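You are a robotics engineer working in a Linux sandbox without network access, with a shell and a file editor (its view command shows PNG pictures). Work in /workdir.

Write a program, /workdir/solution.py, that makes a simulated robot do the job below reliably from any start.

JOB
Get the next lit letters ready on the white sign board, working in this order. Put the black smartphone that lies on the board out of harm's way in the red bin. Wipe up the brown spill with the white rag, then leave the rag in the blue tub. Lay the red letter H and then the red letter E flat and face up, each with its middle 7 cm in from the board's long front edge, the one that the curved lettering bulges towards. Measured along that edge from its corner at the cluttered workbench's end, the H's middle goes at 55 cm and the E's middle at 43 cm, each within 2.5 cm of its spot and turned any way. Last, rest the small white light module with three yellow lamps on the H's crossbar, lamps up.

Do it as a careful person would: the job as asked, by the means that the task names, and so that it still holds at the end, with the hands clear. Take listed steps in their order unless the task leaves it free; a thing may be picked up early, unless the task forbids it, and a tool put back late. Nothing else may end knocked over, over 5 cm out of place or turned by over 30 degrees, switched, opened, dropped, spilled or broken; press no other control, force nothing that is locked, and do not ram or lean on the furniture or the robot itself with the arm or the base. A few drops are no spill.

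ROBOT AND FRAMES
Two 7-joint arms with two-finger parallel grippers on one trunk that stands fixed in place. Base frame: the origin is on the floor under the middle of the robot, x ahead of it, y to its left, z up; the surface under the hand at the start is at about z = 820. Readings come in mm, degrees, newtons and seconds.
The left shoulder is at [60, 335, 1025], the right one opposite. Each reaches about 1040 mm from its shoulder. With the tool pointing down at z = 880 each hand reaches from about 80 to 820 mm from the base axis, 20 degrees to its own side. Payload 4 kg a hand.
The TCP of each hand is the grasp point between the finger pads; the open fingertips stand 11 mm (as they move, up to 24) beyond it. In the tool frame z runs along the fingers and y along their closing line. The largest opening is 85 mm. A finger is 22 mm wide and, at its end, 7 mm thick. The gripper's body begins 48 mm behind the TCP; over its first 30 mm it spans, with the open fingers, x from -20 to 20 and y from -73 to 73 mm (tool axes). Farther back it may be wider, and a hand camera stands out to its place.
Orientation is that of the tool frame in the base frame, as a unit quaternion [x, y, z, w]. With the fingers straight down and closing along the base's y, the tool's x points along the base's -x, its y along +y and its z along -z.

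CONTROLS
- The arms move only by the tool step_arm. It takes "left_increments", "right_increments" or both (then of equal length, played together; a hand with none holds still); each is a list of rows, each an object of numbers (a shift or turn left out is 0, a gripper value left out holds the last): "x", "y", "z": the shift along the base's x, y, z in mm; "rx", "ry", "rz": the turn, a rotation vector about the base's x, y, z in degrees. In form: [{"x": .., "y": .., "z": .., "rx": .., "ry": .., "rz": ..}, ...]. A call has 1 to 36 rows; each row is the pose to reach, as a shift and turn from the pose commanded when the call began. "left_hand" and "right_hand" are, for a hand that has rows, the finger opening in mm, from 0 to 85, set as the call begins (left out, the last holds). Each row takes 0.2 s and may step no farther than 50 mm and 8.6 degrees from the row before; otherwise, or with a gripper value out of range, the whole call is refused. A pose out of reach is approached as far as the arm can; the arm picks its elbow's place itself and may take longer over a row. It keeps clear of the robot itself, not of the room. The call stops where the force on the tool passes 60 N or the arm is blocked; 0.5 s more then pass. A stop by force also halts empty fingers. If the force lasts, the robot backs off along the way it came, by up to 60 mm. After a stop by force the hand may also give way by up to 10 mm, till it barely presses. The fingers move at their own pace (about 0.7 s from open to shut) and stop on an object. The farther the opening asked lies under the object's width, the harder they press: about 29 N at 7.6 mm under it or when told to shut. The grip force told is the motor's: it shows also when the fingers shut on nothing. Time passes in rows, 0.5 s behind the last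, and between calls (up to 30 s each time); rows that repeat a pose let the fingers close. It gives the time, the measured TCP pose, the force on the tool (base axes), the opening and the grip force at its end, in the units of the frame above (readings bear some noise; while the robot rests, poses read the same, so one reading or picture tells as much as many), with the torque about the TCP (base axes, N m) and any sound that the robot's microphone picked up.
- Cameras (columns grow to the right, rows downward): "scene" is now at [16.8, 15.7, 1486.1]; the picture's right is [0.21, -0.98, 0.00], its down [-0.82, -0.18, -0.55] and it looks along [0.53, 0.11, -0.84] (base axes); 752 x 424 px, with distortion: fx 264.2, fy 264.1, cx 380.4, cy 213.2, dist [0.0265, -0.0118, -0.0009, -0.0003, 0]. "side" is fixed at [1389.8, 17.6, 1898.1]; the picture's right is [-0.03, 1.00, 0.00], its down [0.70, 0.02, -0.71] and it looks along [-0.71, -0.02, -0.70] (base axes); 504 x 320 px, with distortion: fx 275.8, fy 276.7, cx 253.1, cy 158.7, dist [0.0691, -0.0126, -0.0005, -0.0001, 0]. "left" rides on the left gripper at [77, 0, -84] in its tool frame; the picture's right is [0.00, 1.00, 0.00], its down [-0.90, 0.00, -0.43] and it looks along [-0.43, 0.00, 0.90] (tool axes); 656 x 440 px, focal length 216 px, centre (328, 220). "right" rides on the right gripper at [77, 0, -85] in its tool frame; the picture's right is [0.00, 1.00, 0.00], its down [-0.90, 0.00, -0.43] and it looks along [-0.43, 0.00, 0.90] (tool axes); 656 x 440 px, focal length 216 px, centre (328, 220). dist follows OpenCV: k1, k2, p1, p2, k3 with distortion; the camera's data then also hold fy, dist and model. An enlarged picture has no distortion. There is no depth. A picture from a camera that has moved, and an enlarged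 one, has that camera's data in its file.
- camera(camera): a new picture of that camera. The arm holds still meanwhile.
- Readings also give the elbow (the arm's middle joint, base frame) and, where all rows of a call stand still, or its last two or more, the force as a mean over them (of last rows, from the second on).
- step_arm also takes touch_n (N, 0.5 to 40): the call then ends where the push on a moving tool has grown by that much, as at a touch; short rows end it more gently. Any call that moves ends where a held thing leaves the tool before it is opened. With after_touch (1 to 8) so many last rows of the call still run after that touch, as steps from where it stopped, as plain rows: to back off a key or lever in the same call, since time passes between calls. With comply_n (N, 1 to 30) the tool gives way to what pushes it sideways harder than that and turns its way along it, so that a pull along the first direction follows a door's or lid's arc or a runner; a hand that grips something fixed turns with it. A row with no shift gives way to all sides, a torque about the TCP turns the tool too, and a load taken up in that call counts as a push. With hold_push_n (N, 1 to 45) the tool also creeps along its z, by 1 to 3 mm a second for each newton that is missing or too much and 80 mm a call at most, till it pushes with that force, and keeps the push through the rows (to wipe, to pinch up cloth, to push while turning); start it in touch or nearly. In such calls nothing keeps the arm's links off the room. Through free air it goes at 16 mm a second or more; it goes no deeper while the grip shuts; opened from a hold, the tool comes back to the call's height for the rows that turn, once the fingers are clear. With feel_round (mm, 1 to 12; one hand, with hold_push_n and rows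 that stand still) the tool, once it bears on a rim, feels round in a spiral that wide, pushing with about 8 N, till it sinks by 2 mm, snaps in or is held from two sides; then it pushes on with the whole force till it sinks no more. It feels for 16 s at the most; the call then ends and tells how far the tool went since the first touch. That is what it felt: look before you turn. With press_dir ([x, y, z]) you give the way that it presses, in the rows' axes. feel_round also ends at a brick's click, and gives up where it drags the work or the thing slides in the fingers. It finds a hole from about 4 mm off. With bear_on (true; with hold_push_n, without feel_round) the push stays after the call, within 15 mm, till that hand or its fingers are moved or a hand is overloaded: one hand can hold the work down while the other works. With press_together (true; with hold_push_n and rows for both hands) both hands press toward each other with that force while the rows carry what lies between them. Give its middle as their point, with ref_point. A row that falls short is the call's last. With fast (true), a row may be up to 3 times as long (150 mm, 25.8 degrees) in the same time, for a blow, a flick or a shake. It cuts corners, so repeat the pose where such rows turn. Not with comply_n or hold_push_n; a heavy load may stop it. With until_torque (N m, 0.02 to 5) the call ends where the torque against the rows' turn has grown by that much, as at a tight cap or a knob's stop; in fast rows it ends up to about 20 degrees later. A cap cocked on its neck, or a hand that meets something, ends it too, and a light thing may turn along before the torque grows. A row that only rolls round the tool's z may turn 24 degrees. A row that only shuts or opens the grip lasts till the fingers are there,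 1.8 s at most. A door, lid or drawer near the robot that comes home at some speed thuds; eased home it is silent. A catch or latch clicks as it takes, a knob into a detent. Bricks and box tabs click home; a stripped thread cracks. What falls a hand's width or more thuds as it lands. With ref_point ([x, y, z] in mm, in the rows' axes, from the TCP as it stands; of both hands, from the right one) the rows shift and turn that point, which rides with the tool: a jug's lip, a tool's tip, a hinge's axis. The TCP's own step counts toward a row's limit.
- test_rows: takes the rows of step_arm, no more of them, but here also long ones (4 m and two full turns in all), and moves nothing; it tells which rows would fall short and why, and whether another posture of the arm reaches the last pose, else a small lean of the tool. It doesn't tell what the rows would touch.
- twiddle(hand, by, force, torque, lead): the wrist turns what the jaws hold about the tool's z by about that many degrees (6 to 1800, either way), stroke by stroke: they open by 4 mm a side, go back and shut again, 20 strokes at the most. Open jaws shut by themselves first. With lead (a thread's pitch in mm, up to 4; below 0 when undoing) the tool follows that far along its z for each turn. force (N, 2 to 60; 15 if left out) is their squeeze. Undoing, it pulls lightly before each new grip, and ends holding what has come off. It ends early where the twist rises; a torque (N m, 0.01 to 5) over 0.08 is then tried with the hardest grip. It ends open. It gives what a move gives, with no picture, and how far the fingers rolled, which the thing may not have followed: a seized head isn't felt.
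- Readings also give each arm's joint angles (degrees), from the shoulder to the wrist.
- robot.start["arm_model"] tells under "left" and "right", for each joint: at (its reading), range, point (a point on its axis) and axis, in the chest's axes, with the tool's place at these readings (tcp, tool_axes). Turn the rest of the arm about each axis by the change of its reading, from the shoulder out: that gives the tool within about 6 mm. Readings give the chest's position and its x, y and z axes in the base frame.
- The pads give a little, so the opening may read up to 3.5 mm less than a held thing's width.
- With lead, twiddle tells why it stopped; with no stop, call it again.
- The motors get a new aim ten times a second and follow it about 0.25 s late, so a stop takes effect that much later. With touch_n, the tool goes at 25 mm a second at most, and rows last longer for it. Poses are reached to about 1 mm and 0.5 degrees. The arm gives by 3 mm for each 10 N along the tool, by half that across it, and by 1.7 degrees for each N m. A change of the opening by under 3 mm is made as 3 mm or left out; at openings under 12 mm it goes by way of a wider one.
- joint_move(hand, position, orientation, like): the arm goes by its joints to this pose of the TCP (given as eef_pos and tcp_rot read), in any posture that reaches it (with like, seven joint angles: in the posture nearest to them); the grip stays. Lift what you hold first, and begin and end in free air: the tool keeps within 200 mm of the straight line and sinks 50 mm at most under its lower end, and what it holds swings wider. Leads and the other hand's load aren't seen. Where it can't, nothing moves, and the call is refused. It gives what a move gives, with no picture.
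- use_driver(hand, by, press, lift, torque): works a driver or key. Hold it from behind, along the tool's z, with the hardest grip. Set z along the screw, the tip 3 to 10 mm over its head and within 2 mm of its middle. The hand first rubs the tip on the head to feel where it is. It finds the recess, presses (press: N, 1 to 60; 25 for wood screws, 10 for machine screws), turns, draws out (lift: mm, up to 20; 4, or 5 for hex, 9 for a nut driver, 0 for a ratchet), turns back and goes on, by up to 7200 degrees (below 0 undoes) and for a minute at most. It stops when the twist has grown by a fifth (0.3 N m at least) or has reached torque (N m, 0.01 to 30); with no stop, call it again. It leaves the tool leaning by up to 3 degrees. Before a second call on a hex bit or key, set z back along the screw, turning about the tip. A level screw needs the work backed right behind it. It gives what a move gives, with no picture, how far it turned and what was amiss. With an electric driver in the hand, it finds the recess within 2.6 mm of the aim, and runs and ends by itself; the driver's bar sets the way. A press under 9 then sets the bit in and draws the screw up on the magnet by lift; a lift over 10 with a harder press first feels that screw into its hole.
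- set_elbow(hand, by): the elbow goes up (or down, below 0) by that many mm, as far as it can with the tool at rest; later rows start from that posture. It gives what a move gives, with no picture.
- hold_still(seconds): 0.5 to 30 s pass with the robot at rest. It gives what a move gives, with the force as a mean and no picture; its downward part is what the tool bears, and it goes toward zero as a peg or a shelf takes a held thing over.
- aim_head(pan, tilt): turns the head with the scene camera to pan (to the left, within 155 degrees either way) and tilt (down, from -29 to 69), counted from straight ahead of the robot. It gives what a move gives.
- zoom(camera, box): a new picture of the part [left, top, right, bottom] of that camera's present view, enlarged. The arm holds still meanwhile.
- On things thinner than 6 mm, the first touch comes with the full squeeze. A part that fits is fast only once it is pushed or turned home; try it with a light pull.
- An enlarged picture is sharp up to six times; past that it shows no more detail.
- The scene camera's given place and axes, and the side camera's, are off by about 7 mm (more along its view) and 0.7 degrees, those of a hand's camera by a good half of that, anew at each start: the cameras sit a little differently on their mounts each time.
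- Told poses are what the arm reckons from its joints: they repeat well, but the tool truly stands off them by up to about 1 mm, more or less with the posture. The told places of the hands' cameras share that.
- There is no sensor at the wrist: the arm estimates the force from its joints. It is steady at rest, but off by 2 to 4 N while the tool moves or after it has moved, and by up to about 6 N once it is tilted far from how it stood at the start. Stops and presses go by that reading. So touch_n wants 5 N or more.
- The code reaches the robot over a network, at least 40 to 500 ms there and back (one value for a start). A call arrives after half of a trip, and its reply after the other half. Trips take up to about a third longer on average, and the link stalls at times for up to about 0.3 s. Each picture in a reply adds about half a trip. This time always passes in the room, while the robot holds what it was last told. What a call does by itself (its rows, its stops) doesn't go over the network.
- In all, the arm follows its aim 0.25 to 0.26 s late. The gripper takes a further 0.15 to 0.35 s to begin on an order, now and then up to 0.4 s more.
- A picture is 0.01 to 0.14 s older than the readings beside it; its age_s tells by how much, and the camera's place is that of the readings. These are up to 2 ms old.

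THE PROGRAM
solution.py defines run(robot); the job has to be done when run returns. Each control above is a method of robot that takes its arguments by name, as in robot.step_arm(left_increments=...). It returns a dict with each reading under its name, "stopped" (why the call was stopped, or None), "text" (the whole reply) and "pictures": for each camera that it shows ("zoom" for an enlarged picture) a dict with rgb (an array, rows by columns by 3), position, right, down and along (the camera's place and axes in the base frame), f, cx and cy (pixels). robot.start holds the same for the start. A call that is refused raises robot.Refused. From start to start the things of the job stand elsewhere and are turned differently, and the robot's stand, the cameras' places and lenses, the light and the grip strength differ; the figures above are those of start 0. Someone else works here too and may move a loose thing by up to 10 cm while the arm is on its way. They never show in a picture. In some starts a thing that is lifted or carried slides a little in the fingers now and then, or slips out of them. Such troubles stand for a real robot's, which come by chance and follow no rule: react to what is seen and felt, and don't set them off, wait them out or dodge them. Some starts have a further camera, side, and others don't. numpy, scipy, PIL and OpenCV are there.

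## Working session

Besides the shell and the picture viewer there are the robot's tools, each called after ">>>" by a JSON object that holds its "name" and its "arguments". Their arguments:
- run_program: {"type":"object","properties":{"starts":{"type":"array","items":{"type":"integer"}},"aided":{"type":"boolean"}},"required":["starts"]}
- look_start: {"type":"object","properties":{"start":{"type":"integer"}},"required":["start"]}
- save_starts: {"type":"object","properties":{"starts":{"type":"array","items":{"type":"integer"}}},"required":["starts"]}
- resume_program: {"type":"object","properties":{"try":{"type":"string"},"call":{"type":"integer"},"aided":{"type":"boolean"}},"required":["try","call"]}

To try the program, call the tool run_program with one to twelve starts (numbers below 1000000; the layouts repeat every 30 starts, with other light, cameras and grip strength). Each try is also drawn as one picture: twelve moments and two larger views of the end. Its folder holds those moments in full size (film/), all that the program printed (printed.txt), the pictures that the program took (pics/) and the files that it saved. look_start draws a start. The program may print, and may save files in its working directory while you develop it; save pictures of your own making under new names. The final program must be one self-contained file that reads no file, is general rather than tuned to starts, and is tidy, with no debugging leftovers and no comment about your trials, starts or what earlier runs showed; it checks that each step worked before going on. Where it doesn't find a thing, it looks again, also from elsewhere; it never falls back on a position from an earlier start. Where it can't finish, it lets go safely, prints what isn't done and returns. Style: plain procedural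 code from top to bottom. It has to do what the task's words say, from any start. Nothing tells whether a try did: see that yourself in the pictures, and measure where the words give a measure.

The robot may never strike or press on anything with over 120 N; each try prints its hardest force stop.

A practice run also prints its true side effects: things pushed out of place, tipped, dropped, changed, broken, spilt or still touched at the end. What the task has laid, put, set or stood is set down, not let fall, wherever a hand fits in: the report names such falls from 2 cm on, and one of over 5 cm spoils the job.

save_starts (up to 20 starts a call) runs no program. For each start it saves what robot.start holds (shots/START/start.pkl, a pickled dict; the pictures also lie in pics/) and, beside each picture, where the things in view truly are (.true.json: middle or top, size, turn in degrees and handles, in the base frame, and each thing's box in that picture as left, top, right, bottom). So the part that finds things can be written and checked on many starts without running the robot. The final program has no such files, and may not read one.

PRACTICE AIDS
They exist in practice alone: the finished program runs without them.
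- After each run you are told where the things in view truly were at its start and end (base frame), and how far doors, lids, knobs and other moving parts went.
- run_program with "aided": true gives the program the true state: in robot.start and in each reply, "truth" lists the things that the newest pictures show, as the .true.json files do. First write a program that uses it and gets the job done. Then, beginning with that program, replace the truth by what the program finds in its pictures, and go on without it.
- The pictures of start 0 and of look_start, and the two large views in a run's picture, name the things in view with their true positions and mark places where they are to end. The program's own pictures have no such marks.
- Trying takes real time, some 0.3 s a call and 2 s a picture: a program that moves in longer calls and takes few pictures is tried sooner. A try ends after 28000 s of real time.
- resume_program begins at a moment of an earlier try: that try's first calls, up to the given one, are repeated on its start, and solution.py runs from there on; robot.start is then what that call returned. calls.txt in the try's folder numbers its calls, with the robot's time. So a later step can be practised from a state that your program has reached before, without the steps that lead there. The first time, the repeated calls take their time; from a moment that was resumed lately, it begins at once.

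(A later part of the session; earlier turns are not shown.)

```bash
cd /workdir/dev; cat parts/c_arm.py; cat parts/d_plan.py
```

```text
# ---------------------------------------------------------------- moving the arm

def check_hold():
    """Notice that the thing in the hand is gone; it then lies about under the hand."""
    if world["held"] and world["now"]["left_opening"] < world["held"][1].width - 5.5:
        (name, grip), world["held"] = world["held"], None
        world["at"][name] = tool_pose()[[0, 1, 3]] - (0, 0, grip.yaw)
        raise RuntimeError(f"the {name} is no longer in the fingers")


def send(robot, poses, **options):
    """Play tool poses as rows, in as few calls as the limits allow; gives whether a touch ended them."""
    while poses:
        base, rows = tool_pose(), []
        for pose in poses[:36]:
            turn = (attitude(pose) * attitude(base).inv()).as_rotvec(degrees=True)
            if np.linalg.norm(turn) > 165:
                break
            rows.append(dict(zip(("x", "y", "z", "rx", "ry", "rz"), map(float, [*(pose[:3] - base[:3]), *turn]))))
        now = world["now"] = robot.step_arm(left_increments=rows, **options)
        stopped = now["stopped"] or ""
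        if "left the tool" in stopped and not world["held"] and now["left_opening"] > 20:
            # Open fingers hold nothing: they have only come off what they touched, so the move goes on from there.
            poses = poses[np.argmin([np.linalg.norm(pose[:3] - now["left_eef_pos"]) for pose in poses[:len(rows)]]):]
            print("  false stop")  #DEV
            continue
        if "left the tool" in stopped:
            world["now"] = robot.hold_still(seconds=1)
        check_hold()
        if "as much as was asked" in stopped:
            return True
        if stopped or "out of reach" in now["text"]:
            raise RuntimeError(f"the arm fell short ({stopped or 'out of reach'})")
        poses = poses[len(rows):]
    return False


def way_between(start, end, step):
    """Poses on the way round the shoulder, close enough for rows; the wrist takes the turn that does not wind it up."""
    ends = np.array([[apart(pose, SHOULDER), bearing(pose), pose[2], wrap(pose[3] - bearing(pose)), *pose[4:]]
                     for pose in (start, end)])
    change = ends[1] - ends[0]
    length = np.linalg.norm([change[0], np.radians(change[1]) * ends[:, 0].max(), change[2]])
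    count = int(max(length / step, np.linalg.norm([change[1] + change[3], *change[4:]]) / 7.5)) + 1
    while True:
        poses = [leaning(np.array([*(SHOULDER[:2] + radius * unit(angle)), z, angle + twist, pitch, roll]))[0]
                 for radius, angle, z, twist, pitch, roll in np.linspace(*ends, count + 1)[1:]]
        turns = [(attitude(a) * attitude(b).inv()).magnitude() for a, b in zip([start] + poses, poses)]
        if np.degrees(max(turns)) < 8 or count > 100:
            return poses
        count += 1 + count // 4


def travel(robot, *goals, step=35.0, **options):
    """Go through these poses; gives whether a touch ended the move."""
    poses = [tool_pose()]
    for goal in goals:
        poses += way_between(poses[-1], leaning(goal)[0], step)
    return send(robot, poses[1:], **options)


def detours(start, end, middle):
    """Poses over the board, beside the middle of a way and turned from it, through which the way can be bent."""
    aside = unit(heading(end - start) + 90)
    bends = [side * bend for bend in (40, 80, 120, 160) for side in (1, -1)]
    vias = [middle + (*(bend * aside), 0, spin, 0, 0) for spin in (0, 50, -50) for bend in bends]
    return [via for via in vias if leaning(via)[1] == 0 and within_board(via[:2], 50) and twist_cost(via) < 3]


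def way_across(here, goal, boxes):
    """The lowest level way between two poses that is clear for the boxes; a load goes round what is tall, if it can."""
    points, lowest = obstacles(*(world["held"] or ())[:1]), max(here[2], goal[2])
    for height in np.arange(lowest, max(lowest, 1060) + 1, 8):
        start, end = [leaning(raised(pose, height - pose[2]))[0] for pose in (here, goal)]
        direct = way_between(start, end, 20)
        if all(gap(pose, boxes, points) > CLEARANCE for pose in direct):
            break
        for via in detours(start, end, direct[len(direct) // 2]) if world["held"] and height < BOARD_Z + 75 else []:
            bent = way_between(start, via, 20) + way_between(via, end, 20)
            if all(gap(pose, boxes, points) > CLEARANCE for pose in bent):
                return start, via, end
    return start, end


def go(robot, goal, **options):
    """Go to a pose: up as far as the hand and its load need to pass everything, across, and down."""
    here, goal, boxes = tool_pose(), leaning(goal)[0], present_boxes()
    if "left_hand" in options:
        boxes = np.vstack([boxes, hand_boxes(options["left_hand"])])
    if world["held"]:
        boxes[0, 0, 2] = -130
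    start, *vias, end = way_across(here, goal, boxes)
    up = [raised(here, 4), start] if start[2] > here[2] + 4 else []
    down = [end, goal] if end[2] > goal[2] + 4 else [goal]
    travel(robot, *up, *vias, *down, **options)


def set_fingers(robot, opening):
    world["now"] = robot.step_arm(left_increments=[{}], left_hand=float(opening))


def feel_down(robot, *goals):
    """Go down slowly through these poses, and a little farther, till the hand or its load touches something."""
    if not travel(robot, *goals, raised(goals[-1], -15), step=4.5, touch_n=7):
        raise RuntimeError("the hand touched nothing on its way down")


def get_ready(robot):
    """Put the right hand aside and bring the left one, elbow up, to the first view."""
    shift = np.array(RIGHT_HAND_ASIDE, float) - world["now"]["right_eef_pos"]
    shares = np.linspace(0, 1, int(np.linalg.norm(shift) / 45) + 2)[1:]
    world["now"] = robot.step_arm(right_increments=[dict(zip("xyz", map(float, shift * share))) for share in shares])
    view = np.array(SURVEY[0], float)
    elbow_up = np.array([-bearing(view), 10, 0, 85, 0, 85, bearing(view) - view[3]])
    world["now"] = robot.joint_move(hand="left", position=view[:3].tolist(),
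                                    orientation=attitude(view).as_quat().tolist(), like=elbow_up.tolist())
    return apart(tool_pose(), view) < 20


# ---------------------------------------------------------------- looking

def take_picture(robot):
    picture = robot.camera(camera="left")["pictures"]["left"]
    return prepare(picture, unhidden(picture, tool_pose(), present_boxes()[:-2]))


def view_of(xy, height, turn=0.0):
    """A pose from which the camera, that high above the board, sees the point in the free part of its picture."""
    for pitch in range(0, 45, 5):
        pose = np.array([xy[0], xy[1], BOARD_Z, bearing(xy) + turn, pitch, 0.0])
        pose[:3] -= attitude(pose).apply([77 + height / 9 if world["held"] else 55, 0, height / unit(pitch)[0] - 84])
        if leaning(pose)[1] == 0:
            return pose
    return np.array([*(xy[:2] - 30 * unit(bearing(xy) + turn)), BOARD_Z + height - 84, bearing(xy) + turn, 0, 0])


def survey(robot):
    """Pictures of the whole board, each time from somewhat other places."""
    offset = (-1) ** world["surveys"] * min(world["surveys"], 2) * np.array([12, 20, 8, 15, 0, 0.0])
    world["surveys"] += 1
    pictures = []
    for view in SURVEY:
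        go(robot, view + offset, **open_hand())
        pictures.append(take_picture(robot))
    return pictures


def level_of(name, place):
    """How high above the board a thing lies at that place: the phone or the module may rest on a letter."""
    letters = [letter for letter in SPOTS if letter in world["at"] and name in ("phone", "module")]
    half_width = SHAPES[name]["blocks"][0][3]
    return height_of("H") * any(distance_to(letter, place[None]) < 0.7 * half_width for letter in letters)


def lowered(picture, level):
    """The picture as if the board lay that much higher."""
    return dict(picture, position=picture["position"] - np.array([0, 0, level]))


def note(name, pictures, within=150.0):
    """Find a thing near its last known place (anywhere, if it has none) and note where it is; gives whether it is seen."""
    place = find(name, pictures, world["at"].get(name), within)
    if place is None:
        return False
    nearest = min(pictures, key=lambda picture: apart(picture["position"], place))
    if name == "phone" and not header_ahead(nearest, place):
        place[2] += 180
    if level_of(name, place):
        place = fit_place(name, views_of(name, [lowered(nearest, level_of(name, place))], place, 0.5), place)
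    world["at"][name] = place
    return True


def has_moved(name, picture):
    """Whether this picture, which may show only a part of a thing, tells that it is not where it was last seen."""
    known = world["at"][name]
    views = views_of(name, [lowered(picture, level_of(name, known))], known, 0.08)
    place = fit_place(name, views, known)
    before, after = merit_at(name, views, known), merit_at(name, views, place)
    print("  moved?", name, np.round(place - known, 1), round(before, 2), round(after, 2))  #DEV
    shifted = apart(place, known) > SHAPES[name]["leeway"] and after > before + 0.08
    return bool(views) and (shifted or after < 0.7 * SHAPES[name]["least"])


def locate(robot, name):
    """Look for a thing where it was last, then from higher up and other sides, then all over; gives the last picture."""
    for rise, turn in ((0, 0), (80, 60), (80, -60), (0, 0)):
        go(robot, view_of(world["at"][name], 190 + 1.5 * height_of(name) + rise, turn), **open_hand())
        picture = take_picture(robot)
        if note(name, [picture], 150 + rise):
            return picture
        if turn < 0 and not note(name, survey(robot), 900):
            break
    raise RuntimeError(f"the {name} is nowhere to be seen")


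def open_hand():
    return {} if world["held"] else dict(left_hand=85.0)


def look_round(robot):
    """Find the board, the things of the job, the spill and the clutter; gives whether all are found."""
    pictures = survey(robot)
    calibrated = calibrate(pictures)
    world["board"] = find_board(pictures)
    print("calibrated", calibrated, np.round(world["mount"], 1), world["board"])  #DEV
    if not calibrated or world["board"] is None:
        return False
    for name in SHAPES:
        note(name, pictures)
    world["spill"] = find_spill(pictures)
    if world["spill"] is None or len(world["at"]) < len(SHAPES):
        return False
    world["clutter"] = find_clutter(pictures)
    return True


# ---------------------------------------------------------------- planning

def twist_cost(pose):
    """The wrist likes to keep the camera on the far side of the hand."""
    twist = abs(wrap(pose[3] - bearing(pose)))
    return twist / 100 + max(twist - 100, 0) / 8 if twist < 150 else np.inf


def best_grip(name, places, pitch_wanted=0.0):
    """The surest grip that the arm can reach, with room for the hand, at each of these places; or None."""
    level, low = level_of(name, places[0]), SHAPES[name]["hover"][-1]
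    points = obstacles(name, *(SPOTS if level else ()))
    pitches = range(-10, 46, 5) if name == "bin" else range(-20, 21, 2)
    best, least = None, np.inf
    for grip in GRIPS[name]:
        for flip in (0, 180):
            for pitch in sorted(pitches, key=lambda pitch: abs(pitch - pitch_wanted)):
                option = grip._replace(z=grip.z - level * (name == "phone"), yaw=grip.yaw + flip, pitch=pitch)
                poses = [grip_pose(place, option, level) for place in places]
                cost = grip.drawback + 0.4 * abs(pitch - pitch_wanted) + twist_cost(poses[0])
                cost += 3 * world["missed"].count((name, grip.x, grip.y, grip.width))
                if cost >= least or any(leaning(raised(pose, rise))[1] for pose in poses for rise in (-6, 12)):
                    continue
                room = min(min(gap(pose, hand_boxes(grip.opening), points),
                               gap(raised(pose, low), hand_boxes(85), points)) for pose in poses)
                cost += 2 * max(7 - room, 0)
                if room > 1.5 and cost < least:
                    best, least = option, cost
    return best


def best_resting_place(xy, yaws, level):
    """The place at that point, with one of these yaws, at which the held thing is best set down."""
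    name, grip = world["held"]
    boxes = np.vstack([load_box(name, grip), hand_boxes(grip.opening)])
    points = obstacles(name, *(SPOTS if level else ()))
    options = []
    for yaw in yaws:
        place = np.array([xy[0], xy[1], yaw])
        pose, lean = leaning(grip_pose(place, grip, level), -tip(grip.width))
        options.append((lean + twist_cost(pose) + 2 * max(CLEARANCE + 3 - gap(pose, boxes, points), 0), yaw))
    return np.array([xy[0], xy[1], min(options)[1]])


def way_into_bin(place, grip):
    """Poses from above a bin at that place down to its floor, with room for the phone and the camera; or None."""
    walls = top_points("bin", place)
    walls = walls[walls[:, 2] > BOARD_Z + 20]
    boxes = np.vstack([load_box("phone", grip), hand_boxes(grip.width)[-2:]])
    boxes[0, 0, 2] = -130
    options = []
    for turn in (0, 180):
        for shift in range(-32, 33, 8):
            inside = np.array([*(place[:2] + shift * unit(place[2])), place[2] + turn - grip.yaw])
            way, leans = zip(*[leaning(grip_pose(inside, grip, level - grip.z), 55) for level in (155, 120, 85, 45, 4)])
            if max(leans) <= 17 and leans[-1] <= 10:
                room = min(gap(pose, boxes, walls) for pose in way[1:])
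                cost = leans[0] / 2 + leans[-1] + twist_cost(way[-1]) + max(20 - room, 0) / 2
                options.append((cost if room > 8 else np.inf, len(options), way))
    cost, _, way = min(options, default=(np.inf, 0, None))
    return way if cost < np.inf else None


def bin_in_reach(place, spare):
    """Whether the phone could be laid into a bin at that place, even if it stood so much farther off."""
    return way_into_bin(place + (*(spare * unit(bearing(place))), 0), GRIPS["phone"][0]) is not None


def nearer_bin_place():
    """A place to which the bin can be moved over free board, and where the hand can reach down into it."""
    home = world["at"]["bin"]
    others = np.vstack([obstacles("bin")[:, :2], world["spill"]])
    footprint = top_points("bin", home)[:, :2]
    least = min(room_from(others, footprint).min() - 1, CLEARANCE + 7)
    for distance in range(30, 300, 15):
        for angle in sorted(range(-75, 76, 15), key=abs):
            shift = -distance * unit(bearing(home) + angle)
            place = home + (*shift, 0)
            swept = np.vstack([footprint[::3] + share * shift for share in np.linspace(0, 1, 2 + distance // 100)])
            if room_from(others, swept).min() > least and bin_in_reach(place, 20):
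                return place
    raise RuntimeError("there is no room for the bin within reach")


def rest_beside_phone():
    """A roomy place for the E onto which the phone can be moved lengthwise, by a short and low way; or None."""
    phone, bin_now = world["at"]["phone"], world["at"]["bin"]
    bin_way = np.linspace(world.get("bin home", bin_now)[:2], bin_now[:2], 4)
    bins = np.vstack([top_points("bin", np.array([*xy, bin_now[2]])) for xy in bin_way])
    others = obstacles("phone", "E")
    tall = others[others[:, 2] > BOARD_Z + height_of("E")]
    points = easy_points([(bins, 125), (others, 95), (phone[None], 150), (world["spill"], 80), (spot_points(), 130)])
    best, least = None, np.inf
    for xy in points[np.linalg.norm(points - phone[:2], axis=1) < 400]:
        rest = np.array([*xy, phone[2] + wrap(heading(xy - phone[:2]) - phone[2], 180)])
        swept = np.vstack([top_points("phone", place)[::3] for place in np.linspace(phone, rest, 6)[1:]])
        cost = apart(rest, phone) + abs(rest[2] - phone[2]) + 400 * (room_from(tall, swept).min() < CLEARANCE + 3)
        cost += 100 * (room_from(world["spill"], swept).min() < 10)
        cost += 60 * (room_from(world["spill"], top_points("E", rest)).min() < ELBOW_ROOM + 5)
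        if cost < least:
            best, least = rest, cost
    return best


def roomiest_pose(stops, z, points):
    """An upright pose at the middle of these stops, turned so that the hand keeps clear of the points at all of them."""
    middle, boxes = np.mean(stops, axis=0), hand_boxes(50)[2:]
    options = []
    for yaw in bearing(middle) + np.arange(-120, 121, 15):
        room = min(gap(np.array([*xy, z, yaw, 0, 0]), boxes, points) for xy in stops)
        options.append((twist_cost([*middle, z, yaw]) + max(25 - room, 0), yaw))
    return leaning(np.array([*middle, z, min(options)[1], 0, 0]), -tip(0))[0]


def wiping_poses(points, crosswise):
    """Poses that lead the rag over these points lane by lane, bent away from whatever stands near."""
    lines = [np.linspace(low - 18, high + 18, int((high - low + 36) / 18) + 2)
             for low, high in zip(points.min(0), points.max(0))]
    lanes = np.stack(np.meshgrid(*lines), -1)
    lanes = lanes.swapaxes(0, 1).copy() if crosswise else lanes
    lanes[1::2] = lanes[1::2, ::-1]
    stops, others = lanes.reshape(-1, 2), obstacles("rag")
    stops = stops[room_from(stops, points) < 26]
    middle = roomiest_pose(stops, BOARD_Z + 29, others)
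    boxes = np.vstack([hand_boxes(7), [[(-28, -28, -100), (28, 28, 30)]]])
    poses = []
    for stop in stops:
        trials = [np.array([*xy, *middle[2:]]) for xy in np.linspace(stop, world["spill"].mean(0), 15)]
        poses.append(max(trials, key=lambda pose: min(gap(pose, boxes, others), 8)))
    return poses


def easy_points(keep_off):
    """Points of the board in easy reach that lie beyond the given distance from each given set of points."""
    points = grid_over((100, -100), (700, 900), 15.0).reshape(-1, 2)
    radius = np.linalg.norm(points - SHOULDER[:2], axis=1)
    roomy = np.all([room_from(points, others) > distance for others, distance in keep_off], axis=0)
    return points[roomy & within_board(points, 70) & (radius > 230) & (radius < 630)]


def free_spot(name):
    """The nearest point at which a letter or the module is out of the way of the others, the spill and the spots."""
    size = np.abs(top_points(name, np.zeros(3))[:, :2]).max()
    points = easy_points([(obstacles(name), size + 35), (world["spill"], size + 100), (spot_points(), size + 90)])
    if not len(points):
        raise RuntimeError(f"there is no free place for the {name}")
    return min(points, key=lambda xy: apart(xy, world["at"][name]))
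```

```bash
cd /workdir/dev; cat parts/e_job.py; cat hook2.py; cat tail.py; cat build.py
```

```text
# ---------------------------------------------------------------- picking up and setting down

def come_over(robot, name, pitch_wanted):
    """Come down over a thing, looking at it on the way, till it stays where it was last seen; gives the grip."""
    high, low = SHAPES[name]["hover"]
    for _ in range(8):
        if best_grip(name, [world["at"][name]], pitch_wanted) is None:
            locate(robot, name)
        place = world["at"][name]
        grip = best_grip(name, [place], pitch_wanted)
        if grip is None:
            break
        go(robot, raised(grip_pose(place, grip), high), left_hand=85.0)
        if not note(name, [take_picture(robot)]):
            locate(robot, name)
        elif apart(world["at"][name], place) < 2 * SHAPES[name]["leeway"]:
            grip = best_grip(name, [world["at"][name]], pitch_wanted) or grip
            go(robot, raised(grip_pose(world["at"][name], grip), low + level_of(name, place)))
            if not has_moved(name, take_picture(robot)):
                return grip
    raise RuntimeError(f"the hand finds no way to the {name}")


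def lower_fingers(robot, name, grip):
    """Bring the open fingers down on both sides of a thing, so far that their tips will just clear what it lies on."""
    level = level_of(name, world["at"][name])
    pose = grip_pose(world["at"][name], grip, level)
    travel(robot, raised(pose, SHAPES[name]["hover"][1] - 1), left_hand=float(grip.opening))
    if level and name == "module":
        travel(robot, raised(pose, 0.5), step=4.5, touch_n=7)
        return
    lengthening = (tip(grip.width) - tip(grip.opening)) * unit(grip.pitch)[0]
    feel_down(robot, raised(pose, -lengthening))
    felt = tool_pose()[2] + lengthening - pose[2]
    print(name, tuple(grip), "level", round(felt, 1))  #DEV
    if name == "rag":
        return
    if felt > level + 4:
        raise RuntimeError(f"a finger came down on the {name} or on something beside it")
    travel(robot, raised(pose, felt + 0.4))


def pick_up(robot, name, pitch_wanted=0.0):
    """Take a thing between the fingertips; the rag is pinched up. A grip that misses is less liked the next time."""
    grip = come_over(robot, name, pitch_wanted)
    world["missed"].append((name, grip.x, grip.y, grip.width))
    lower_fingers(robot, name, grip)
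    if name == "rag":
        send(robot, [tool_pose()] * 10, left_hand=0.0, hold_push_n=5)
    elif has_moved(name, take_picture(robot)):
        raise RuntimeError(f"the {name} has been moved")
    else:
        set_fingers(robot, 0)
    print("  opening", world["now"]["left_opening"])  #DEV
    if not -5.5 < world["now"]["left_opening"] - grip.width < (25 if name == "rag" else 3.5):
        raise RuntimeError(f"the fingers missed the {name}")
    world["held"] = (name, grip)
    world["missed"].pop()


def release(robot, opening):
    world["held"] = None
    set_fingers(robot, opening)


def set_down(robot, place, level=0.0):
    """Carry the held thing to that place, lower it till it rests there and let it go."""
    name, grip = world["held"]
    pose = leaning(grip_pose(place, grip, level), -tip(grip.width))[0]
    go(robot, raised(pose, 60 if name == "rag" else CLEARANCE + 2 - grip.z))
    feel_down(robot, raised(pose, -level))
    print(name, "set down", round(tool_pose()[2] - pose[2], 1), np.round(pose))  #DEV
    release(robot, grip.opening if name == "rag" else min(grip.opening, grip.width + 14))
    world["at"][name] = place
    travel(robot, raised(tool_pose(), 40), step=8)


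def let_go(robot):
    """Free the hand and lift it clear: what it holds goes back to where it was taken from."""
    for _ in range(3):
        try:
            if world["held"]:
                travel(robot, raised(tool_pose(), 30), step=10)
                set_down(robot, world["at"][world["held"][0]])
            set_fingers(robot, min(world["now"]["left_opening"] + 20, 85))
            travel(robot, raised(tool_pose(), max(BOARD_Z + 200 - tool_pose()[2], 0)), step=15)
            return
        except (RuntimeError, robot.Refused) as trouble:
            print(f"Trouble while letting go: {trouble}.")


def move_aside(robot, name):
    pick_up(robot, name)
    set_down(robot, best_resting_place(free_spot(name), range(0, 360, 15), 0))
    locate(robot, name)


def make_room(robot, points, names):
    """Move those of the named things aside that lie close to these points of the board."""
    for name in names:
        if distance_to(name, points) < ELBOW_ROOM + 100:
            locate(robot, name)
        if distance_to(name, points) < ELBOW_ROOM:
            move_aside(robot, name)


# ---------------------------------------------------------------- the phone

def carry_bin(robot, goal):
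    """Pinch a side wall of the bin and carry it to that place, just clear of the strips stuck on the board."""
    grip = best_grip("bin", [world["at"]["bin"], goal])
    if grip is None:
        raise RuntimeError("the hand finds no way to the bin")
    start, end = grip_pose(world["at"]["bin"], grip), grip_pose(goal, grip)
    print("bin", grip, np.round(start), np.round(goal))  #DEV
    go(robot, raised(start, 50), left_hand=float(grip.opening))
    if has_moved("bin", take_picture(robot)):
        raise RuntimeError("the bin has been moved")
    if travel(robot, start, step=4.5, touch_n=7):
        raise RuntimeError("a finger came down on the rim of the bin")
    set_fingers(robot, 0)
    print("  opening", world["now"]["left_opening"])  #DEV
    if not 1 < world["now"]["left_opening"] < 9:
        raise RuntimeError("the fingers missed the wall of the bin")
    world.setdefault("bin home", world["at"]["bin"])
    travel(robot, raised(start, 12), raised(start, 15), raised(end, 15), step=12)
    travel(robot, raised(end, -2), step=3, touch_n=7)
    set_fingers(robot, grip.opening)
    world["at"]["bin"] = goal
    travel(robot, raised(tool_pose(), 50), step=10)
    locate(robot, "bin")


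def phone_in_bin(robot):
    """Look into the bin: whether a good part of its floor is covered."""
    picture = locate(robot, "bin")
    place = world["at"]["bin"]
    floor = turned(grid_over((-100, -60), (100, 60), 3.0), place[2]) + place[:2]
    red, valid = top_view(picture, ("red", "valid"), floor, 12)
    print("  floor covered", round((valid - red).mean(), 2))  #DEV
    return (valid - red).mean() > 0.1


def release_in_bin(robot):
    """Let the phone go and narrow the hand above it: fully open, its knuckles would wedge between the bin's walls."""
    barely_open = world["now"]["left_opening"] + 3.2
    release(robot, barely_open)
    travel(robot, raised(tool_pose(), 13), step=3)
    for _ in range(3):
        set_fingers(robot, 66)
        print("  narrowed", world["now"]["left_opening"])  #DEV
        if world["now"]["left_opening"] < 69:
            return
        set_fingers(robot, barely_open + 1)
        travel(robot, raised(tool_pose(), 3))
    raise RuntimeError("the phone does not leave the fingers")


def bring_bin(robot):
    """Bring the bin nearer if the hand cannot reach down into it."""
    locate(robot, "bin")
    if not bin_in_reach(world["at"]["bin"], 10):
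        carry_bin(robot, nearer_bin_place())
    return bin_in_reach(world["at"]["bin"], 10)


def bring_rest(robot):
    """Lay the E beside the phone, where there is room for that, as a rest on which the phone can be gripped anew."""
    locate(robot, "phone")
    rest = rest_beside_phone()
    if rest is not None:
        pick_up(robot, "E")
        set_down(robot, best_resting_place(rest, rest[2] + np.array([0, 180]), 0))
        locate(robot, "E")
        world["rest ready"] = True
    return True


def take_phone(robot):
    """On the bare board only the very fingertips get hold of the phone, so it is laid on the E and taken from there."""
    pick_up(robot, "phone")
    if world.get("rest ready") and not level_of("phone", world["at"]["phone"]):
        rest, level = world["at"]["E"], height_of("E")
        set_down(robot, best_resting_place(rest, rest[2] + np.array([0, 180]), level), level)
        pick_up(robot, "phone")


def stow_phone(robot):
    """Lay the phone on the floor of the bin."""
    if phone_in_bin(robot):
        return True
    if not (bin_in_reach(world["at"]["bin"], 7) or bring_bin(robot)):
        return False
    take_phone(robot)
    way = way_into_bin(world["at"]["bin"], world["held"][1])
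    if way is None:
        raise RuntimeError("the bin is out of reach")
    go(robot, way[0])
    if has_moved("bin", take_picture(robot)):
        raise RuntimeError("the bin has been moved")
    travel(robot, *way[1:3], step=20)
    feel_down(robot, *way[3:])
    print("in bin", np.round(tool_pose() - way[-1], 1), np.round(way[-1]))  #DEV
    way_out = [pose for pose in way[::-1] if pose[2] > tool_pose()[2] + 20] + [raised(way[0], 12)]
    if tool_pose()[2] > way[-1][2] + 18:
        travel(robot, *way_out, step=8)
        raise RuntimeError("the phone caught on the bin")
    release_in_bin(robot)
    world["at"]["phone"] = way[-1][[0, 1, 3]]
    travel(robot, *way_out, step=8)
    return phone_in_bin(robot)


def return_bin(robot):
    """Put the bin back where it stood, if it was brought nearer."""
    home = world.get("bin home")
    if home is None:
        return True
    locate(robot, "bin")
    carry_bin(robot, home)
    world["at"]["phone"] = place = world["at"]["bin"]
    return apart(place, home) < 25 and abs(wrap(place[2] - home[2])) < 15


# ---------------------------------------------------------------- the spill

def wipe(robot, points, crosswise):
    """One pass of the held rag over these points of the board."""
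    poses = wiping_poses(points, crosswise)
    go(robot, raised(poses[0], 60))
    feel_down(robot, poses[0])
    travel(robot, *[raised(pose, tool_pose()[2] - pose[2]) for pose in poses], step=25, hold_push_n=5)
    travel(robot, raised(tool_pose(), 75), step=15)


def stains(robot, grid):
    """Look at the board round the spill: a map of its brownish tint, with 0 where things hide it."""
    go(robot, view_of(world["spill"].mean(0), 330))
    picture = take_picture(robot)
    tint, brown = top_view(picture, ("tint", "brown"), grid)
    outlines = [outline for name, place in world["at"].items() if name != "rag"
                for outline in shadows(looks_of(name), place, camera_of(picture)[0])]
    hidden = cv2.dilate(draw(outlines, grid[0, 0], apart(grid[0, 0], grid[0, 1]), tint.shape), np.ones((11, 11)))
    return np.maximum(tint, 0.12 * brown) * (1 - hidden)


def wipe_spill(robot):
    """Wipe over the spill, and then over what pictures still show of it, till the board is clean."""
    if not world["held"]:
        make_room(robot, world["spill"], ("module", "H", "E"))
        pick_up(robot, "rag")
    grid = grid_over(world["spill"].mean(0) - 120, world["spill"].mean(0) + 120, 2.0)
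    if "stain" not in world:
        clean = np.maximum(stains(robot, grid), 0) * (room_from(grid, world["spill"]) > 12)
        world.update({"clean board": cv2.dilate(clean.astype(np.float32), np.ones((3, 3))), "stain": world["spill"]})
    for count in range(4):
        before = len(world["stain"])
        wipe(robot, world["stain"], count % 2)
        tint = cv2.blur(stains(robot, grid), (3, 3)) - world["clean board"]
        limit = max(0.02, 5 * np.median(np.abs(tint - np.median(tint))))
        world["stain"] = grid[cv2.morphologyEx((tint > limit).astype(np.uint8), cv2.MORPH_OPEN, np.ones((2, 2))) > 0]
        print("  left", [4 * int((tint > t).sum()) for t in (0.01, 0.02, 0.03, 0.06)], round(float(limit), 3), len(world["stain"]) * 4, world["now"]["clock"])  #DEV
        if len(world["stain"]) < 10 or (0.8 * before < len(world["stain"]) < 100 and tint.max() < 0.06):
            return True
    return False


def rag_in_tub(robot):
    """Look into the tub: whether something white lies in it."""
    picture = locate(robot, "tub")
    middle = world["at"]["tub"][:2]
    floor = grid_over(middle - 48, middle + 48, 3.0)
    light = top_view(picture, ("light",), floor, 15)[0][np.linalg.norm(floor - middle, axis=2) < 48]
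    print("  tub covered", round((light > 0.4).mean(), 2))  #DEV
    return (light > 0.4).mean() > 0.15


def stow_rag(robot):
    """Lower the rag into the tub and let it go there."""
    if not world["held"]:
        if rag_in_tub(robot):
            return True
        pick_up(robot, "rag")
    locate(robot, "tub")
    pose = roomiest_pose([world["at"]["tub"][:2]], BOARD_Z + 48, obstacles("rag", "tub"))
    go(robot, raised(pose, 85))
    travel(robot, pose, step=4.5, touch_n=7)
    print("in tub", np.round(tool_pose() - pose, 1))  #DEV
    release(robot, 50)
    world["at"]["rag"] = world["at"]["tub"]
    travel(robot, raised(pose, 70), step=10)
    return rag_in_tub(robot)


# ---------------------------------------------------------------- the letters and the module

def off_spot(name):
    """How far a letter was from its spot when it was last seen."""
    return apart(world["at"][name], board_point(*SPOTS[name]))


def lay_letter(robot, name, tolerance=10.0):
    """Lay a letter on its spot, unless it is seen to be there."""
    spot = board_point(*SPOTS[name])
    locate(robot, name)
    if off_spot(name) > tolerance:
        strays = [other for other in SPOTS if other != name and off_spot(other) > 20]
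        make_room(robot, spot[None], strays + ["module"] * (not level_of("module", world["at"]["module"])))
        pick_up(robot, name, leaning(np.array([*spot, BOARD_Z + 18, bearing(spot), 0, 0]))[0][4])
        set_down(robot, best_resting_place(spot, range(0, 360, 10), 0))
        locate(robot, name)
    return off_spot(name) <= tolerance


def module_on_crossbar(robot):
    """Look at the module: whether it lies in the middle of the H, with its lamps showing."""
    picture = locate(robot, "module")
    return note("H", [picture]) and apart(world["at"]["module"], world["at"]["H"]) < 7


def rest_module(robot):
    """Set the module lengthwise on the H's crossbar, and see that both letters are still on their spots."""
    if not all(lay_letter(robot, name, 18) for name in SPOTS):
        return False
    if not module_on_crossbar(robot):
        if best_grip("module", [world["at"]["module"]]) is None:
            move_aside(robot, min(SPOTS, key=lambda name: distance_to(name, world["at"]["module"][None])))
            return False
        pick_up(robot, "module")
        letter, level = world["at"]["H"], height_of("H")
        place = best_resting_place(letter, letter[2] + np.array([90, 270]), level)
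        go(robot, raised(grip_pose(place, world["held"][1], level), CLEARANCE + 2))
        if has_moved("H", take_picture(robot)):
            raise RuntimeError("the H has been moved")
        set_down(robot, place, level)
    locate(robot, "E")
    return module_on_crossbar(robot) and max(map(off_spot, SPOTS)) <= 18


# ---------------------------------------------------------------- the job

STEPS = [("get the arms ready", get_ready), ("find the things", look_round),
         ("bring the bin within reach", bring_bin), ("lay a rest for the phone", bring_rest),
         ("put the phone in the bin", stow_phone), ("put the bin back", return_bin),
         ("wipe up the spill", wipe_spill), ("leave the rag in the tub", stow_rag),
         ("lay the H", partial(lay_letter, name="H")), ("lay the E", partial(lay_letter, name="E")),
         ("rest the module on the H", rest_module)]


def attempt(robot, step):
    """Try a step till it is seen to be done, a few times at the most."""
    for _ in range(10):
        try:
            if step(robot):
                return True
        except (RuntimeError, ValueError, robot.Refused) as trouble:
            print(f"Trouble: {trouble}.")
            let_go(robot)
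    return False


def run(robot):
    world.clear()
    world.update(now=robot.start, mount=np.zeros(6), at={}, clutter=np.zeros((0, 3)),
                 held=None, missed=[], surveys=0)
    to_do = list(STEPS)
    while to_do and attempt(robot, to_do[0][1]):
        to_do.pop(0)
    let_go(robot)
    print("Not done: " + "; ".join(words for words, _ in to_do) + "." if to_do else "The job is done.")
DEV['skip']=('wipe','rag'); DEV['look']=False
_set_down=set_down
def set_down(robot,place,level=0.0):
    name,grip=world['held']; mode=int(world['board'][0]+world['board'][1]+robot.start['left_eef_pos'][0]*10+robot.start['left_eef_pos'][1]*10)%4
    if level and name not in DEV['done']:
        DEV['done'].append(name); builtins.print(name,'mode',mode)
        if name=='phone':
            pose=raised(leaning(grip_pose(place,grip,level),-tip(grip.width))[0],17); start=raised(tool_pose(),27); travel(robot,start)
            way=way_between(start,pose,5); travel(robot,min(way,key=lambda p:abs(apart(p,pose)-(30,50,70,95)[mode])))
            robot.step_arm(left_increments=[{}],left_hand=85.); world['now']=robot.step_arm(left_increments=[dict(z=20)]); set_fingers(robot,0); travel(robot,raised(tool_pose(),3))
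        else:
            place=place+(*turned([(25,25),(14,0),(30,0),(0,36)][mode],world['at']['H'][2]),0)
            pose=raised(leaning(grip_pose(place,grip,level),-tip(grip.width))[0],17); travel(robot,pose)
            robot.step_arm(left_increments=[{}],left_hand=30.); set_fingers(robot,0); travel(robot,raised(tool_pose(),3))
    _set_down(robot,place,level)
_r2=run
def run(robot): DEV['done']=[]; _r2(robot)
# ---- development tail
import pickle, time, traceback
TN={'phone':('black smartphone',90,180),'tub':('blue plastic tub',0,1),'bin':('parts bin',-90,360),'H':('red letter h',90,180),'E':('red letter e',90,360),'module':('light module',0,180),'rag':('white rag',0,1)}
import builtins
LOG=[]
def print(*a): LOG.append(' '.join(map(str,a))); (a and str(a[0]).startswith(('Trouble','Not','The job','Trace'))) and builtins.print(*a)
DEV=dict(shots=[],truth={},skip=(),step='',quiet=False)
_run,_note,_attempt=run,note,attempt
def take_picture(robot):
    r=robot.camera(camera="left"); picture=r["pictures"]["left"]
    for t in r.get("truth") or []: DEV['truth'][t['name']]=t
    DEV['shots'].append(dict(picture,pose=tool_pose(),opening=world["now"]["left_opening"],boxes=present_boxes(),truth=r.get("truth"),tag=DEV['step'],held=world['held'] and world['held'][0],mount=world['mount'].copy(),at=dict(world['at'])))
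    return prepare(picture, unhidden(picture, tool_pose(), present_boxes()[:-2]))
def note(name,pictures,*a,**k):
    old=world['at'].get(name); ok=_note(name,pictures,*a,**k); e=''
    if ok and TN[name][0] in DEV['truth']:
        t=DEV['truth'][TN[name][0]]; pl=world['at'][name]; d=pl[:2]-t['centre'][:2]
        e='err %.1f %.1f %.1f'%(d[0],d[1],wrap(pl[2]-t.get('yaw',0)-TN[name][1],TN[name][2]))
    print('  #%d'%(len(DEV['shots'])-1),name,np.round(world['at'][name]).astype(int) if ok else 'UNSEEN','moved %.0f'%apart(old,world['at'][name]) if ok and old is not None else '',[m for m in world['merits'] if not isinstance(m,list)],e)
    return ok
def attempt(robot,step):
    words=[w for w,s in STEPS if s is step]; words=words[0] if words else getattr(step,'__name__','?')
    if any(k in words for k in DEV['skip']): return True
    DEV['step']=words; print('==',words,'t=%.0f'%world['now']['clock'])
    return _attempt(robot,step)
def run(robot):
    DEV['shots'].clear(); DEV['truth'].clear(); DEV['step']='survey'
    try:
        _run(robot)
        if DEV.get('look',True) and world.get('spill') is not None:
            DEV['step']='last'; go(robot,view_of(world['spill'].mean(0),330)); take_picture(robot)
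    except Exception: print(traceback.format_exc())
    finish()
def finish():
    pickle.dump(dict(shots=DEV['shots'],world={k:v for k,v in world.items() if k in('at','mount','board','spill','clutter')}),open('dev.pkl','wb'))
    print('end t=%.0f'%world['now']['clock']); open('log.txt','w').write('\n'.join(LOG)+'\n'); LOG.clear()
import sys,glob
src=''.join(open(f).read() for f in sorted(glob.glob('/workdir/dev/parts/[a-e]_*.py')))
if len(sys.argv)>1 and sys.argv[1]=='dev':
    src+='\n'+open('/workdir/dev/tail.py').read()+'\n'+'\n'.join(sys.argv[2:])+'\n'
else:
    src=''.join(l for l in src.splitlines(True) if '#DEV' not in l)
open('/workdir/solution.py','w').write(src)
print(len(src.splitlines()),'lines')
```

```bash
cd /workdir/dev; python3 build.py; ls /workdir/runs | tail -12; for s in 502 504 507; do echo "=== $s"; d=$(ls -d /workdir/runs/032*$s*); sed -n '/put the phone/,$p' $d/log.txt | head -60 | cut -c1-150; done
```

```text
1288 lines
030_start508
030_start509
031_start502
031_start503
031_start507
031_start509
032_start502
032_start503
032_start504
032_start505
032_start507
032_start508
=== 502
== put the phone in the bin t=107
  #15 bin [702 685 410] moved 0 [0.99, 0.99, 0.99] err -0.9 1.1 -0.3
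  floor covered 0.0
  #16 phone [714 442 199] moved 1 [0.92, 0.92, 0.92] err 0.3 1.4 0.8
  moved? phone [0.4 0.4 0.2] 0.9 0.9
phone (-3, 0, 0, 180, 74, 85, 0, 0) level -0.3
  moved? phone [0.4 0.4 0.8] 0.88 0.89
  opening 74.0
Trouble: the phone is no longer in the fingers.
  #19 bin [702 685 410] moved 0 [0.99, 0.99, 0.99] err -0.9 0.9 -0.5
  floor covered 0.0
  #20 phone [435 493 180] moved 7 [0.71, 0.71, 0.59] err -3.2 0.9 0.0
  moved? phone [25.  -0.8 -2.5] 0.65 0.7
phone (-3, 0, -10, 180, 74, 85, 0, 0) level -0.3
  moved? phone [26.4  1.6 -7.5] 0.55 0.67
Trouble: the phone has been moved.
  #23 bin [702 685 410] moved 0 [0.99, 0.99, 0.99] err -0.7 1.1 -0.5
  floor covered 0.0
  #24 phone [435 493 180] moved 0 [0.71, 0.71, 0.59] err -2.8 1.2 0.0
  moved? phone [23.3 -1.2 -2.2] 0.66 0.71
phone (-3, 0, -10, 180, 74, 85, 0, 0) level -0.4
  moved? phone [24.8  1.4 -6.2] 0.55 0.66
Trouble: the phone has been moved.
  #27 bin [702 685 410] moved 0 [0.99, 0.99, 0.99] err -1.0 1.2 -0.5
  floor covered 0.0
  #28 phone [434 494 180] moved 1 [0.71, 0.71, 0.59] err -3.6 1.5 0.0
  moved? phone [25.4 -1.4 -2. ] 0.65 0.7
phone (-3, 0, -10, 180, 74, 85, 0, 0) level -0.3
  moved? phone [26.4  1.6 -7.2] 0.55 0.67
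Trouble: the phone has been moved.
  #31 bin [703 685  50] moved 1 [0.99, 0.99, 0.99] err -0.5 1.5 -0.3
  floor covered 0.0
  #32 phone [435 493 180] moved 1 [0.71, 0.7, 0.6] err -3.4 0.9 -0.2
  moved? phone [25.2 -0.8 -2.2] 0.66 0.71
phone (-3, 0, -10, 180, 74, 85, 0, 0) level -0.2
  moved? phone [25.6  1.2 -6.2] 0.55 0.67
Trouble: the phone has been moved.
  #35 bin [702 685 410] moved 0 [0.99, 0.99, 0.99] err -0.5 1.1 -0.3
  floor covered 0.0
  #36 phone [434 493 180] moved 0 [0.7, 0.7, 0.59] err -3.5 1.3 0.0
  moved? phone [26.4 -1.6 -3.1] 0.65 0.72
phone (-3, 0, -10, 180, 74, 85, 0, 0) level -0.1
  moved? phone [25.2  1.2 -6.2] 0.55 0.67
Trouble: the phone has been moved.
  #39 bin [702 685 410] moved 0 [0.99, 0.99, 0.99] err -0.6 1.2 -0.5
  floor covered 0.0
  #40 phone [434 493 180] moved 0 [0.71, 0.7, 0.59] err -3.7 1.0 0.0
  moved? phone [25.6 -0.8 -2.5] 0.66 0.71
phone (-3, 0, -10, 180, 74, 85, 0, 0) level -0.2
  moved? phone [25.6  1.6 -6.7] 0.55 0.67
Trouble: the phone has been moved.
  #43 bin [702 685 410] moved 0 [0.99, 0.99, 0.98] err -0.9 1.1 -0.3
  floor covered 0.0
  #44 phone [434 494 180] moved 1 [0.71, 0.71, 0.59] err -4.5 1.6 -0.2
  moved? phone [26.  -1.6 -1.9] 0.65 0.71
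phone (-3, 0, -10, 180, 74, 85, 0, 0) level -0.3
  moved? phone [27.7  1.9 -8.1] 0.53 0.68
Trouble: the phone has been moved.
  #47 bin [702 685  50] moved 0 [0.99, 0.99, 0.99] err -0.7 1.0 -0.3
  floor covered 0.0
=== 504
== put the phone in the bin t=75
  #13 bin [498 726 360] moved 0 [0.99, 0.99, 0.99] err -0.4 -1.2 0.0
  floor covered 0.0
  #14 phone [623 482   4] moved 1 [0.9, 0.9, 0.9] err -0.1 -1.1 0.1
  moved? phone [-0.2  0.   0. ] 0.88 0.88
phone (-3, 0, 0, 0, 74, 85, 0, 0) level -0.1
  moved? phone [ 0.   0.8 -0.2] 0.87 0.88
  opening 74.1
Trouble: the phone is no longer in the fingers.
  #17 bin [497 726 360] moved 0 [0.99, 0.98, 0.98] err -0.6 -1.2 0.0
  floor covered 0.0
  #18 phone [376 422  13] moved 3 [0.71, 0.71, 0.71] err -0.9 -1.2 0.1
  moved? phone [ 2.3  0.8 -0.3] 0.73 0.71
phone (-3, 0, -10, 0, 74, 85, 0, 0) level -0.3
  moved? phone [ 1.2  2.5 -3.6] 0.67 0.66
  opening 73.5
  moved? bin [ 0.6 -0.6  0. ] 0.97 0.96
in bin [-0.   0.3  1.1  0.   0.1  0. ] [502. 726. 839.  -0.  -0.   0.]
  narrowed 66.0
  #22 bin [498 725   0] moved 1 [0.86, 0.86, 0.86] err -0.8 -1.0 0.0
  floor covered 0.34
== put the bin back t=150
== lay the H t=150
  #23 H [258 540   0] moved 1 [0.91, 0.5, 0.35] err -0.8 -1.5 0.0
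  #24 E [327 407  14] moved 2 [0.93, 0.54, 0.46] err -1.0 -1.1 -0.6
  #25 module [384 307  98] moved 0 [0.81, 0.27, 0.27] err -1.2 -1.9 0.1
  #26 H [258 540   0] moved 0 [0.84, 0.51, 0.36] err -1.1 -1.5 0.3
  moved? H [-0.5  0.   0.3] 0.92 0.92
H (0, 0, 0, 0, 70, 85, 0, -2) level -0.1
  moved? H [-0.5  0.5  0. ] 0.93 0.94
  opening 70.1
H set down 0.7 [247. 237. 837. -30.  -2.   0.]
  #29 H [247 236 150] moved 1 [0.94, 0.36, 0.35] err -1.5 -0.9 0.0
== lay the E t=184
  #30 E [327 407  15] moved 0 [0.92, 0.92, 0.46] err -1.2 -1.3 -0.3
  #31 E [326 407  15] moved 1 [0.89, 0.89, 0.47] err -1.7 -1.3 -0.3
  moved? E [0.  0.  0.3] 0.92 0.92
E (0, 4.5, 0, 0, 56, 76, 0, 0) level 0.5
  moved? E [0.  0.3 0.6] 0.92 0.93
  opening 56.1
E set down 0.1 [249. 120. 840. -50.  -0.  -0.]
  #34 E [246 115 310] moved 2 [0.94, 0.54, 0.33] err -2.2 -0.9 -0.3
== rest the module on the H t=209
  #35 H [247 236 150] moved 0 [0.94, 0.41, 0.4] err -1.2 -0.9 0.3
  #36 E [246 115 310] moved 0 [0.94, 0.54, 0.29] err -2.2 -0.7 -0.3
  #37 module [384 307  98] moved 0 [0.8, 0.27, 0.26] err -1.4 -1.7 0.1
  #37 H UNSEEN  [0.6, 0.38, 0.0] 
  #38 module [384 307  98] moved 0 [0.78, 0.26, 0.25] err -1.4 -1.7 0.1
  moved? module [0.2 0.  0. ] 0.81 0.81
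module (0, 0, 0, 180, 15, 36, 0, 0) level 0.1
  moved? module [0.2 0.  0. ] 0.81 0.81
  opening 15.2
  moved? H [-0.3 -1.  -0.6] 0.86 0.89
Trouble: the module is no longer in the fingers.
  #42 H [247 236 150] moved 1 [0.85, 0.41, 0.37] err -0.7 -1.5 0.3
  #43 E [246 115 310] moved 0 [0.94, 0.49, 0.31] err -2.2 -0.9 -0.3
  #44 module [232 242  62] moved 4 [0.82, 0.28, 0.28] err -2.4 -1.4 -0.1
  #44 H [248 236 150] moved 0 [0.86, 0.51, 0.37] err -0.4 -1.5 0.3
  #45 H [247 236 150] moved 1 [0.8, 0.51, 0.37] err -1.2 -1.5 0.0
  moved? H [0.  0.5 0.3] 0.82 0.82
=== 507
== put the phone in the bin t=90
  #13 bin [688 725 467] moved 1 [0.98, 0.98, 0.98] err -0.9 2.3 0.0
  floor covered 0.0
  #14 phone [658 430 304] moved 1 [0.91, 0.91, 0.4] err -0.2 0.1 -0.2
  moved? phone [ 0.6 -0.8  0.2] 0.89 0.88
phone (-3, 0, 0, 0, 74, 85, 0, 0) level 0.6
  moved? phone [ 0.4 -1.2  0.6] 0.89 0.89
  opening 74.0
Trouble: the phone is no longer in the fingers.
  #17 bin [688 725 467] moved 0 [0.98, 0.98, 0.98] err -1.1 2.1 0.0
  floor covered 0.0
  #18 phone [588 495 313] moved 0 [0.71, 0.67, 0.08] err -2.6 2.8 -0.2
  moved? phone [ 1.4 -1.9  0. ] 0.86 0.86
phone (-3, 0, -10, 0, 74, 85, 0, 0) level 0.3
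  moved? phone [ 1.6 -1.6 -0.3] 0.84 0.85
  opening 74.0
  moved? bin [-0.3  0.6  0.2] 0.98 0.98
in bin [-0.  -0.7  4.3 -0.2  0.3  0.3] [693. 724. 839. 107.   1.  -4.]
  narrowed 66.4
  #22 bin [687 725 467] moved 1 [0.86, 0.86, 0.86] err -0.8 2.1 0.3
  floor covered 0.33
== put the bin back t=173
== lay the H t=173
  #23 H [290 580   0] moved 0 [0.91, 0.34, 0.34] err -0.7 0.8 0.0
  #24 module [334 256  48] moved 0 [0.82, 0.27, 0.27] err -0.5 0.3 0.5
  #25 H [290 580   0] moved 0 [0.81, 0.35, 0.33] err -0.7 0.8 0.3
  moved? H [-0.5  0.3  0. ] 0.92 0.93
H (0, 0, 0, 0, 70, 85, 0, 0) level 0.2
  moved? H [0.  0.5 0. ] 0.93 0.93
  opening 69.9
H set down 0.5 [247. 139. 836. -50.  -0.  -0.]
  #28 H [248 139 130] moved 1 [0.91, 0.35, 0.33] err -1.0 0.5 0.0
== lay the E t=210
  #29 E [536 535 321] moved 4 [0.93, 0.93, 0.46] err -0.5 1.6 0.2
  #30 E [537 534 321] moved 1 [0.88, 0.0, 0.0] err -0.0 1.4 0.2
  moved? E [-0.3 -0.3  0.3] 0.9 0.9
E (0, 4.5, 0, 0, 56, 76, 0, 0) level 0.4
  moved? E [ 0.  -0.3  0.6] 0.94 0.94
  opening 56.0
Trouble: the E is no longer in the fingers.
  #33 E [431 252 267] moved 33 [0.95, 0.95, 0.0] err -0.4 0.9 0.9
  #34 E [431 252 267] moved 0 [0.94, 0.94, 0.49] err -0.4 0.7 0.6
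  moved? E [0.  0.3 0.3] 0.96 0.96
E (0, 4.5, 0, 0, 56, 76, 0, 0) level 0.3
  moved? E [0.3 0.  0.6] 0.95 0.95
  opening 56.0
E set down 6.3 [ 249.   15.  840. -160.   -0.    0.]
  #37 E [247  20 200] moved 1 [0.92, 0.56, 0.46] err -0.4 0.6 0.3
== rest the module on the H t=273
  #38 H [248 138 130] moved 0 [0.91, 0.91, 0.0] err -1.2 0.4 0.0
  #39 E [247  20 200] moved 0 [0.92, 0.59, 0.56] err -0.4 0.6 0.3
  #40 module [335 256  48] moved 0 [0.82, 0.27, 0.27] err -0.4 -0.0 0.5
  #40 H [248 138 130] moved 0 [0.89, 0.45, 0.39] err -0.7 0.4 0.0
  #41 module [334 257  48] moved 1 [0.76, 0.26, 0.26] err -0.9 0.6 0.5
  moved? module [ 0.5  0.4 -0.6] 0.75 0.77
module (0, 0, 0, 0, 15, 36, 0, 0) level 0.3
  moved? module [0.5 0.4 0. ] 0.68 0.71
  opening 14.8
  moved? H [-1.  -0.3  0. ] 0.85 0.87
Trouble: the module is no longer in the fingers.
```

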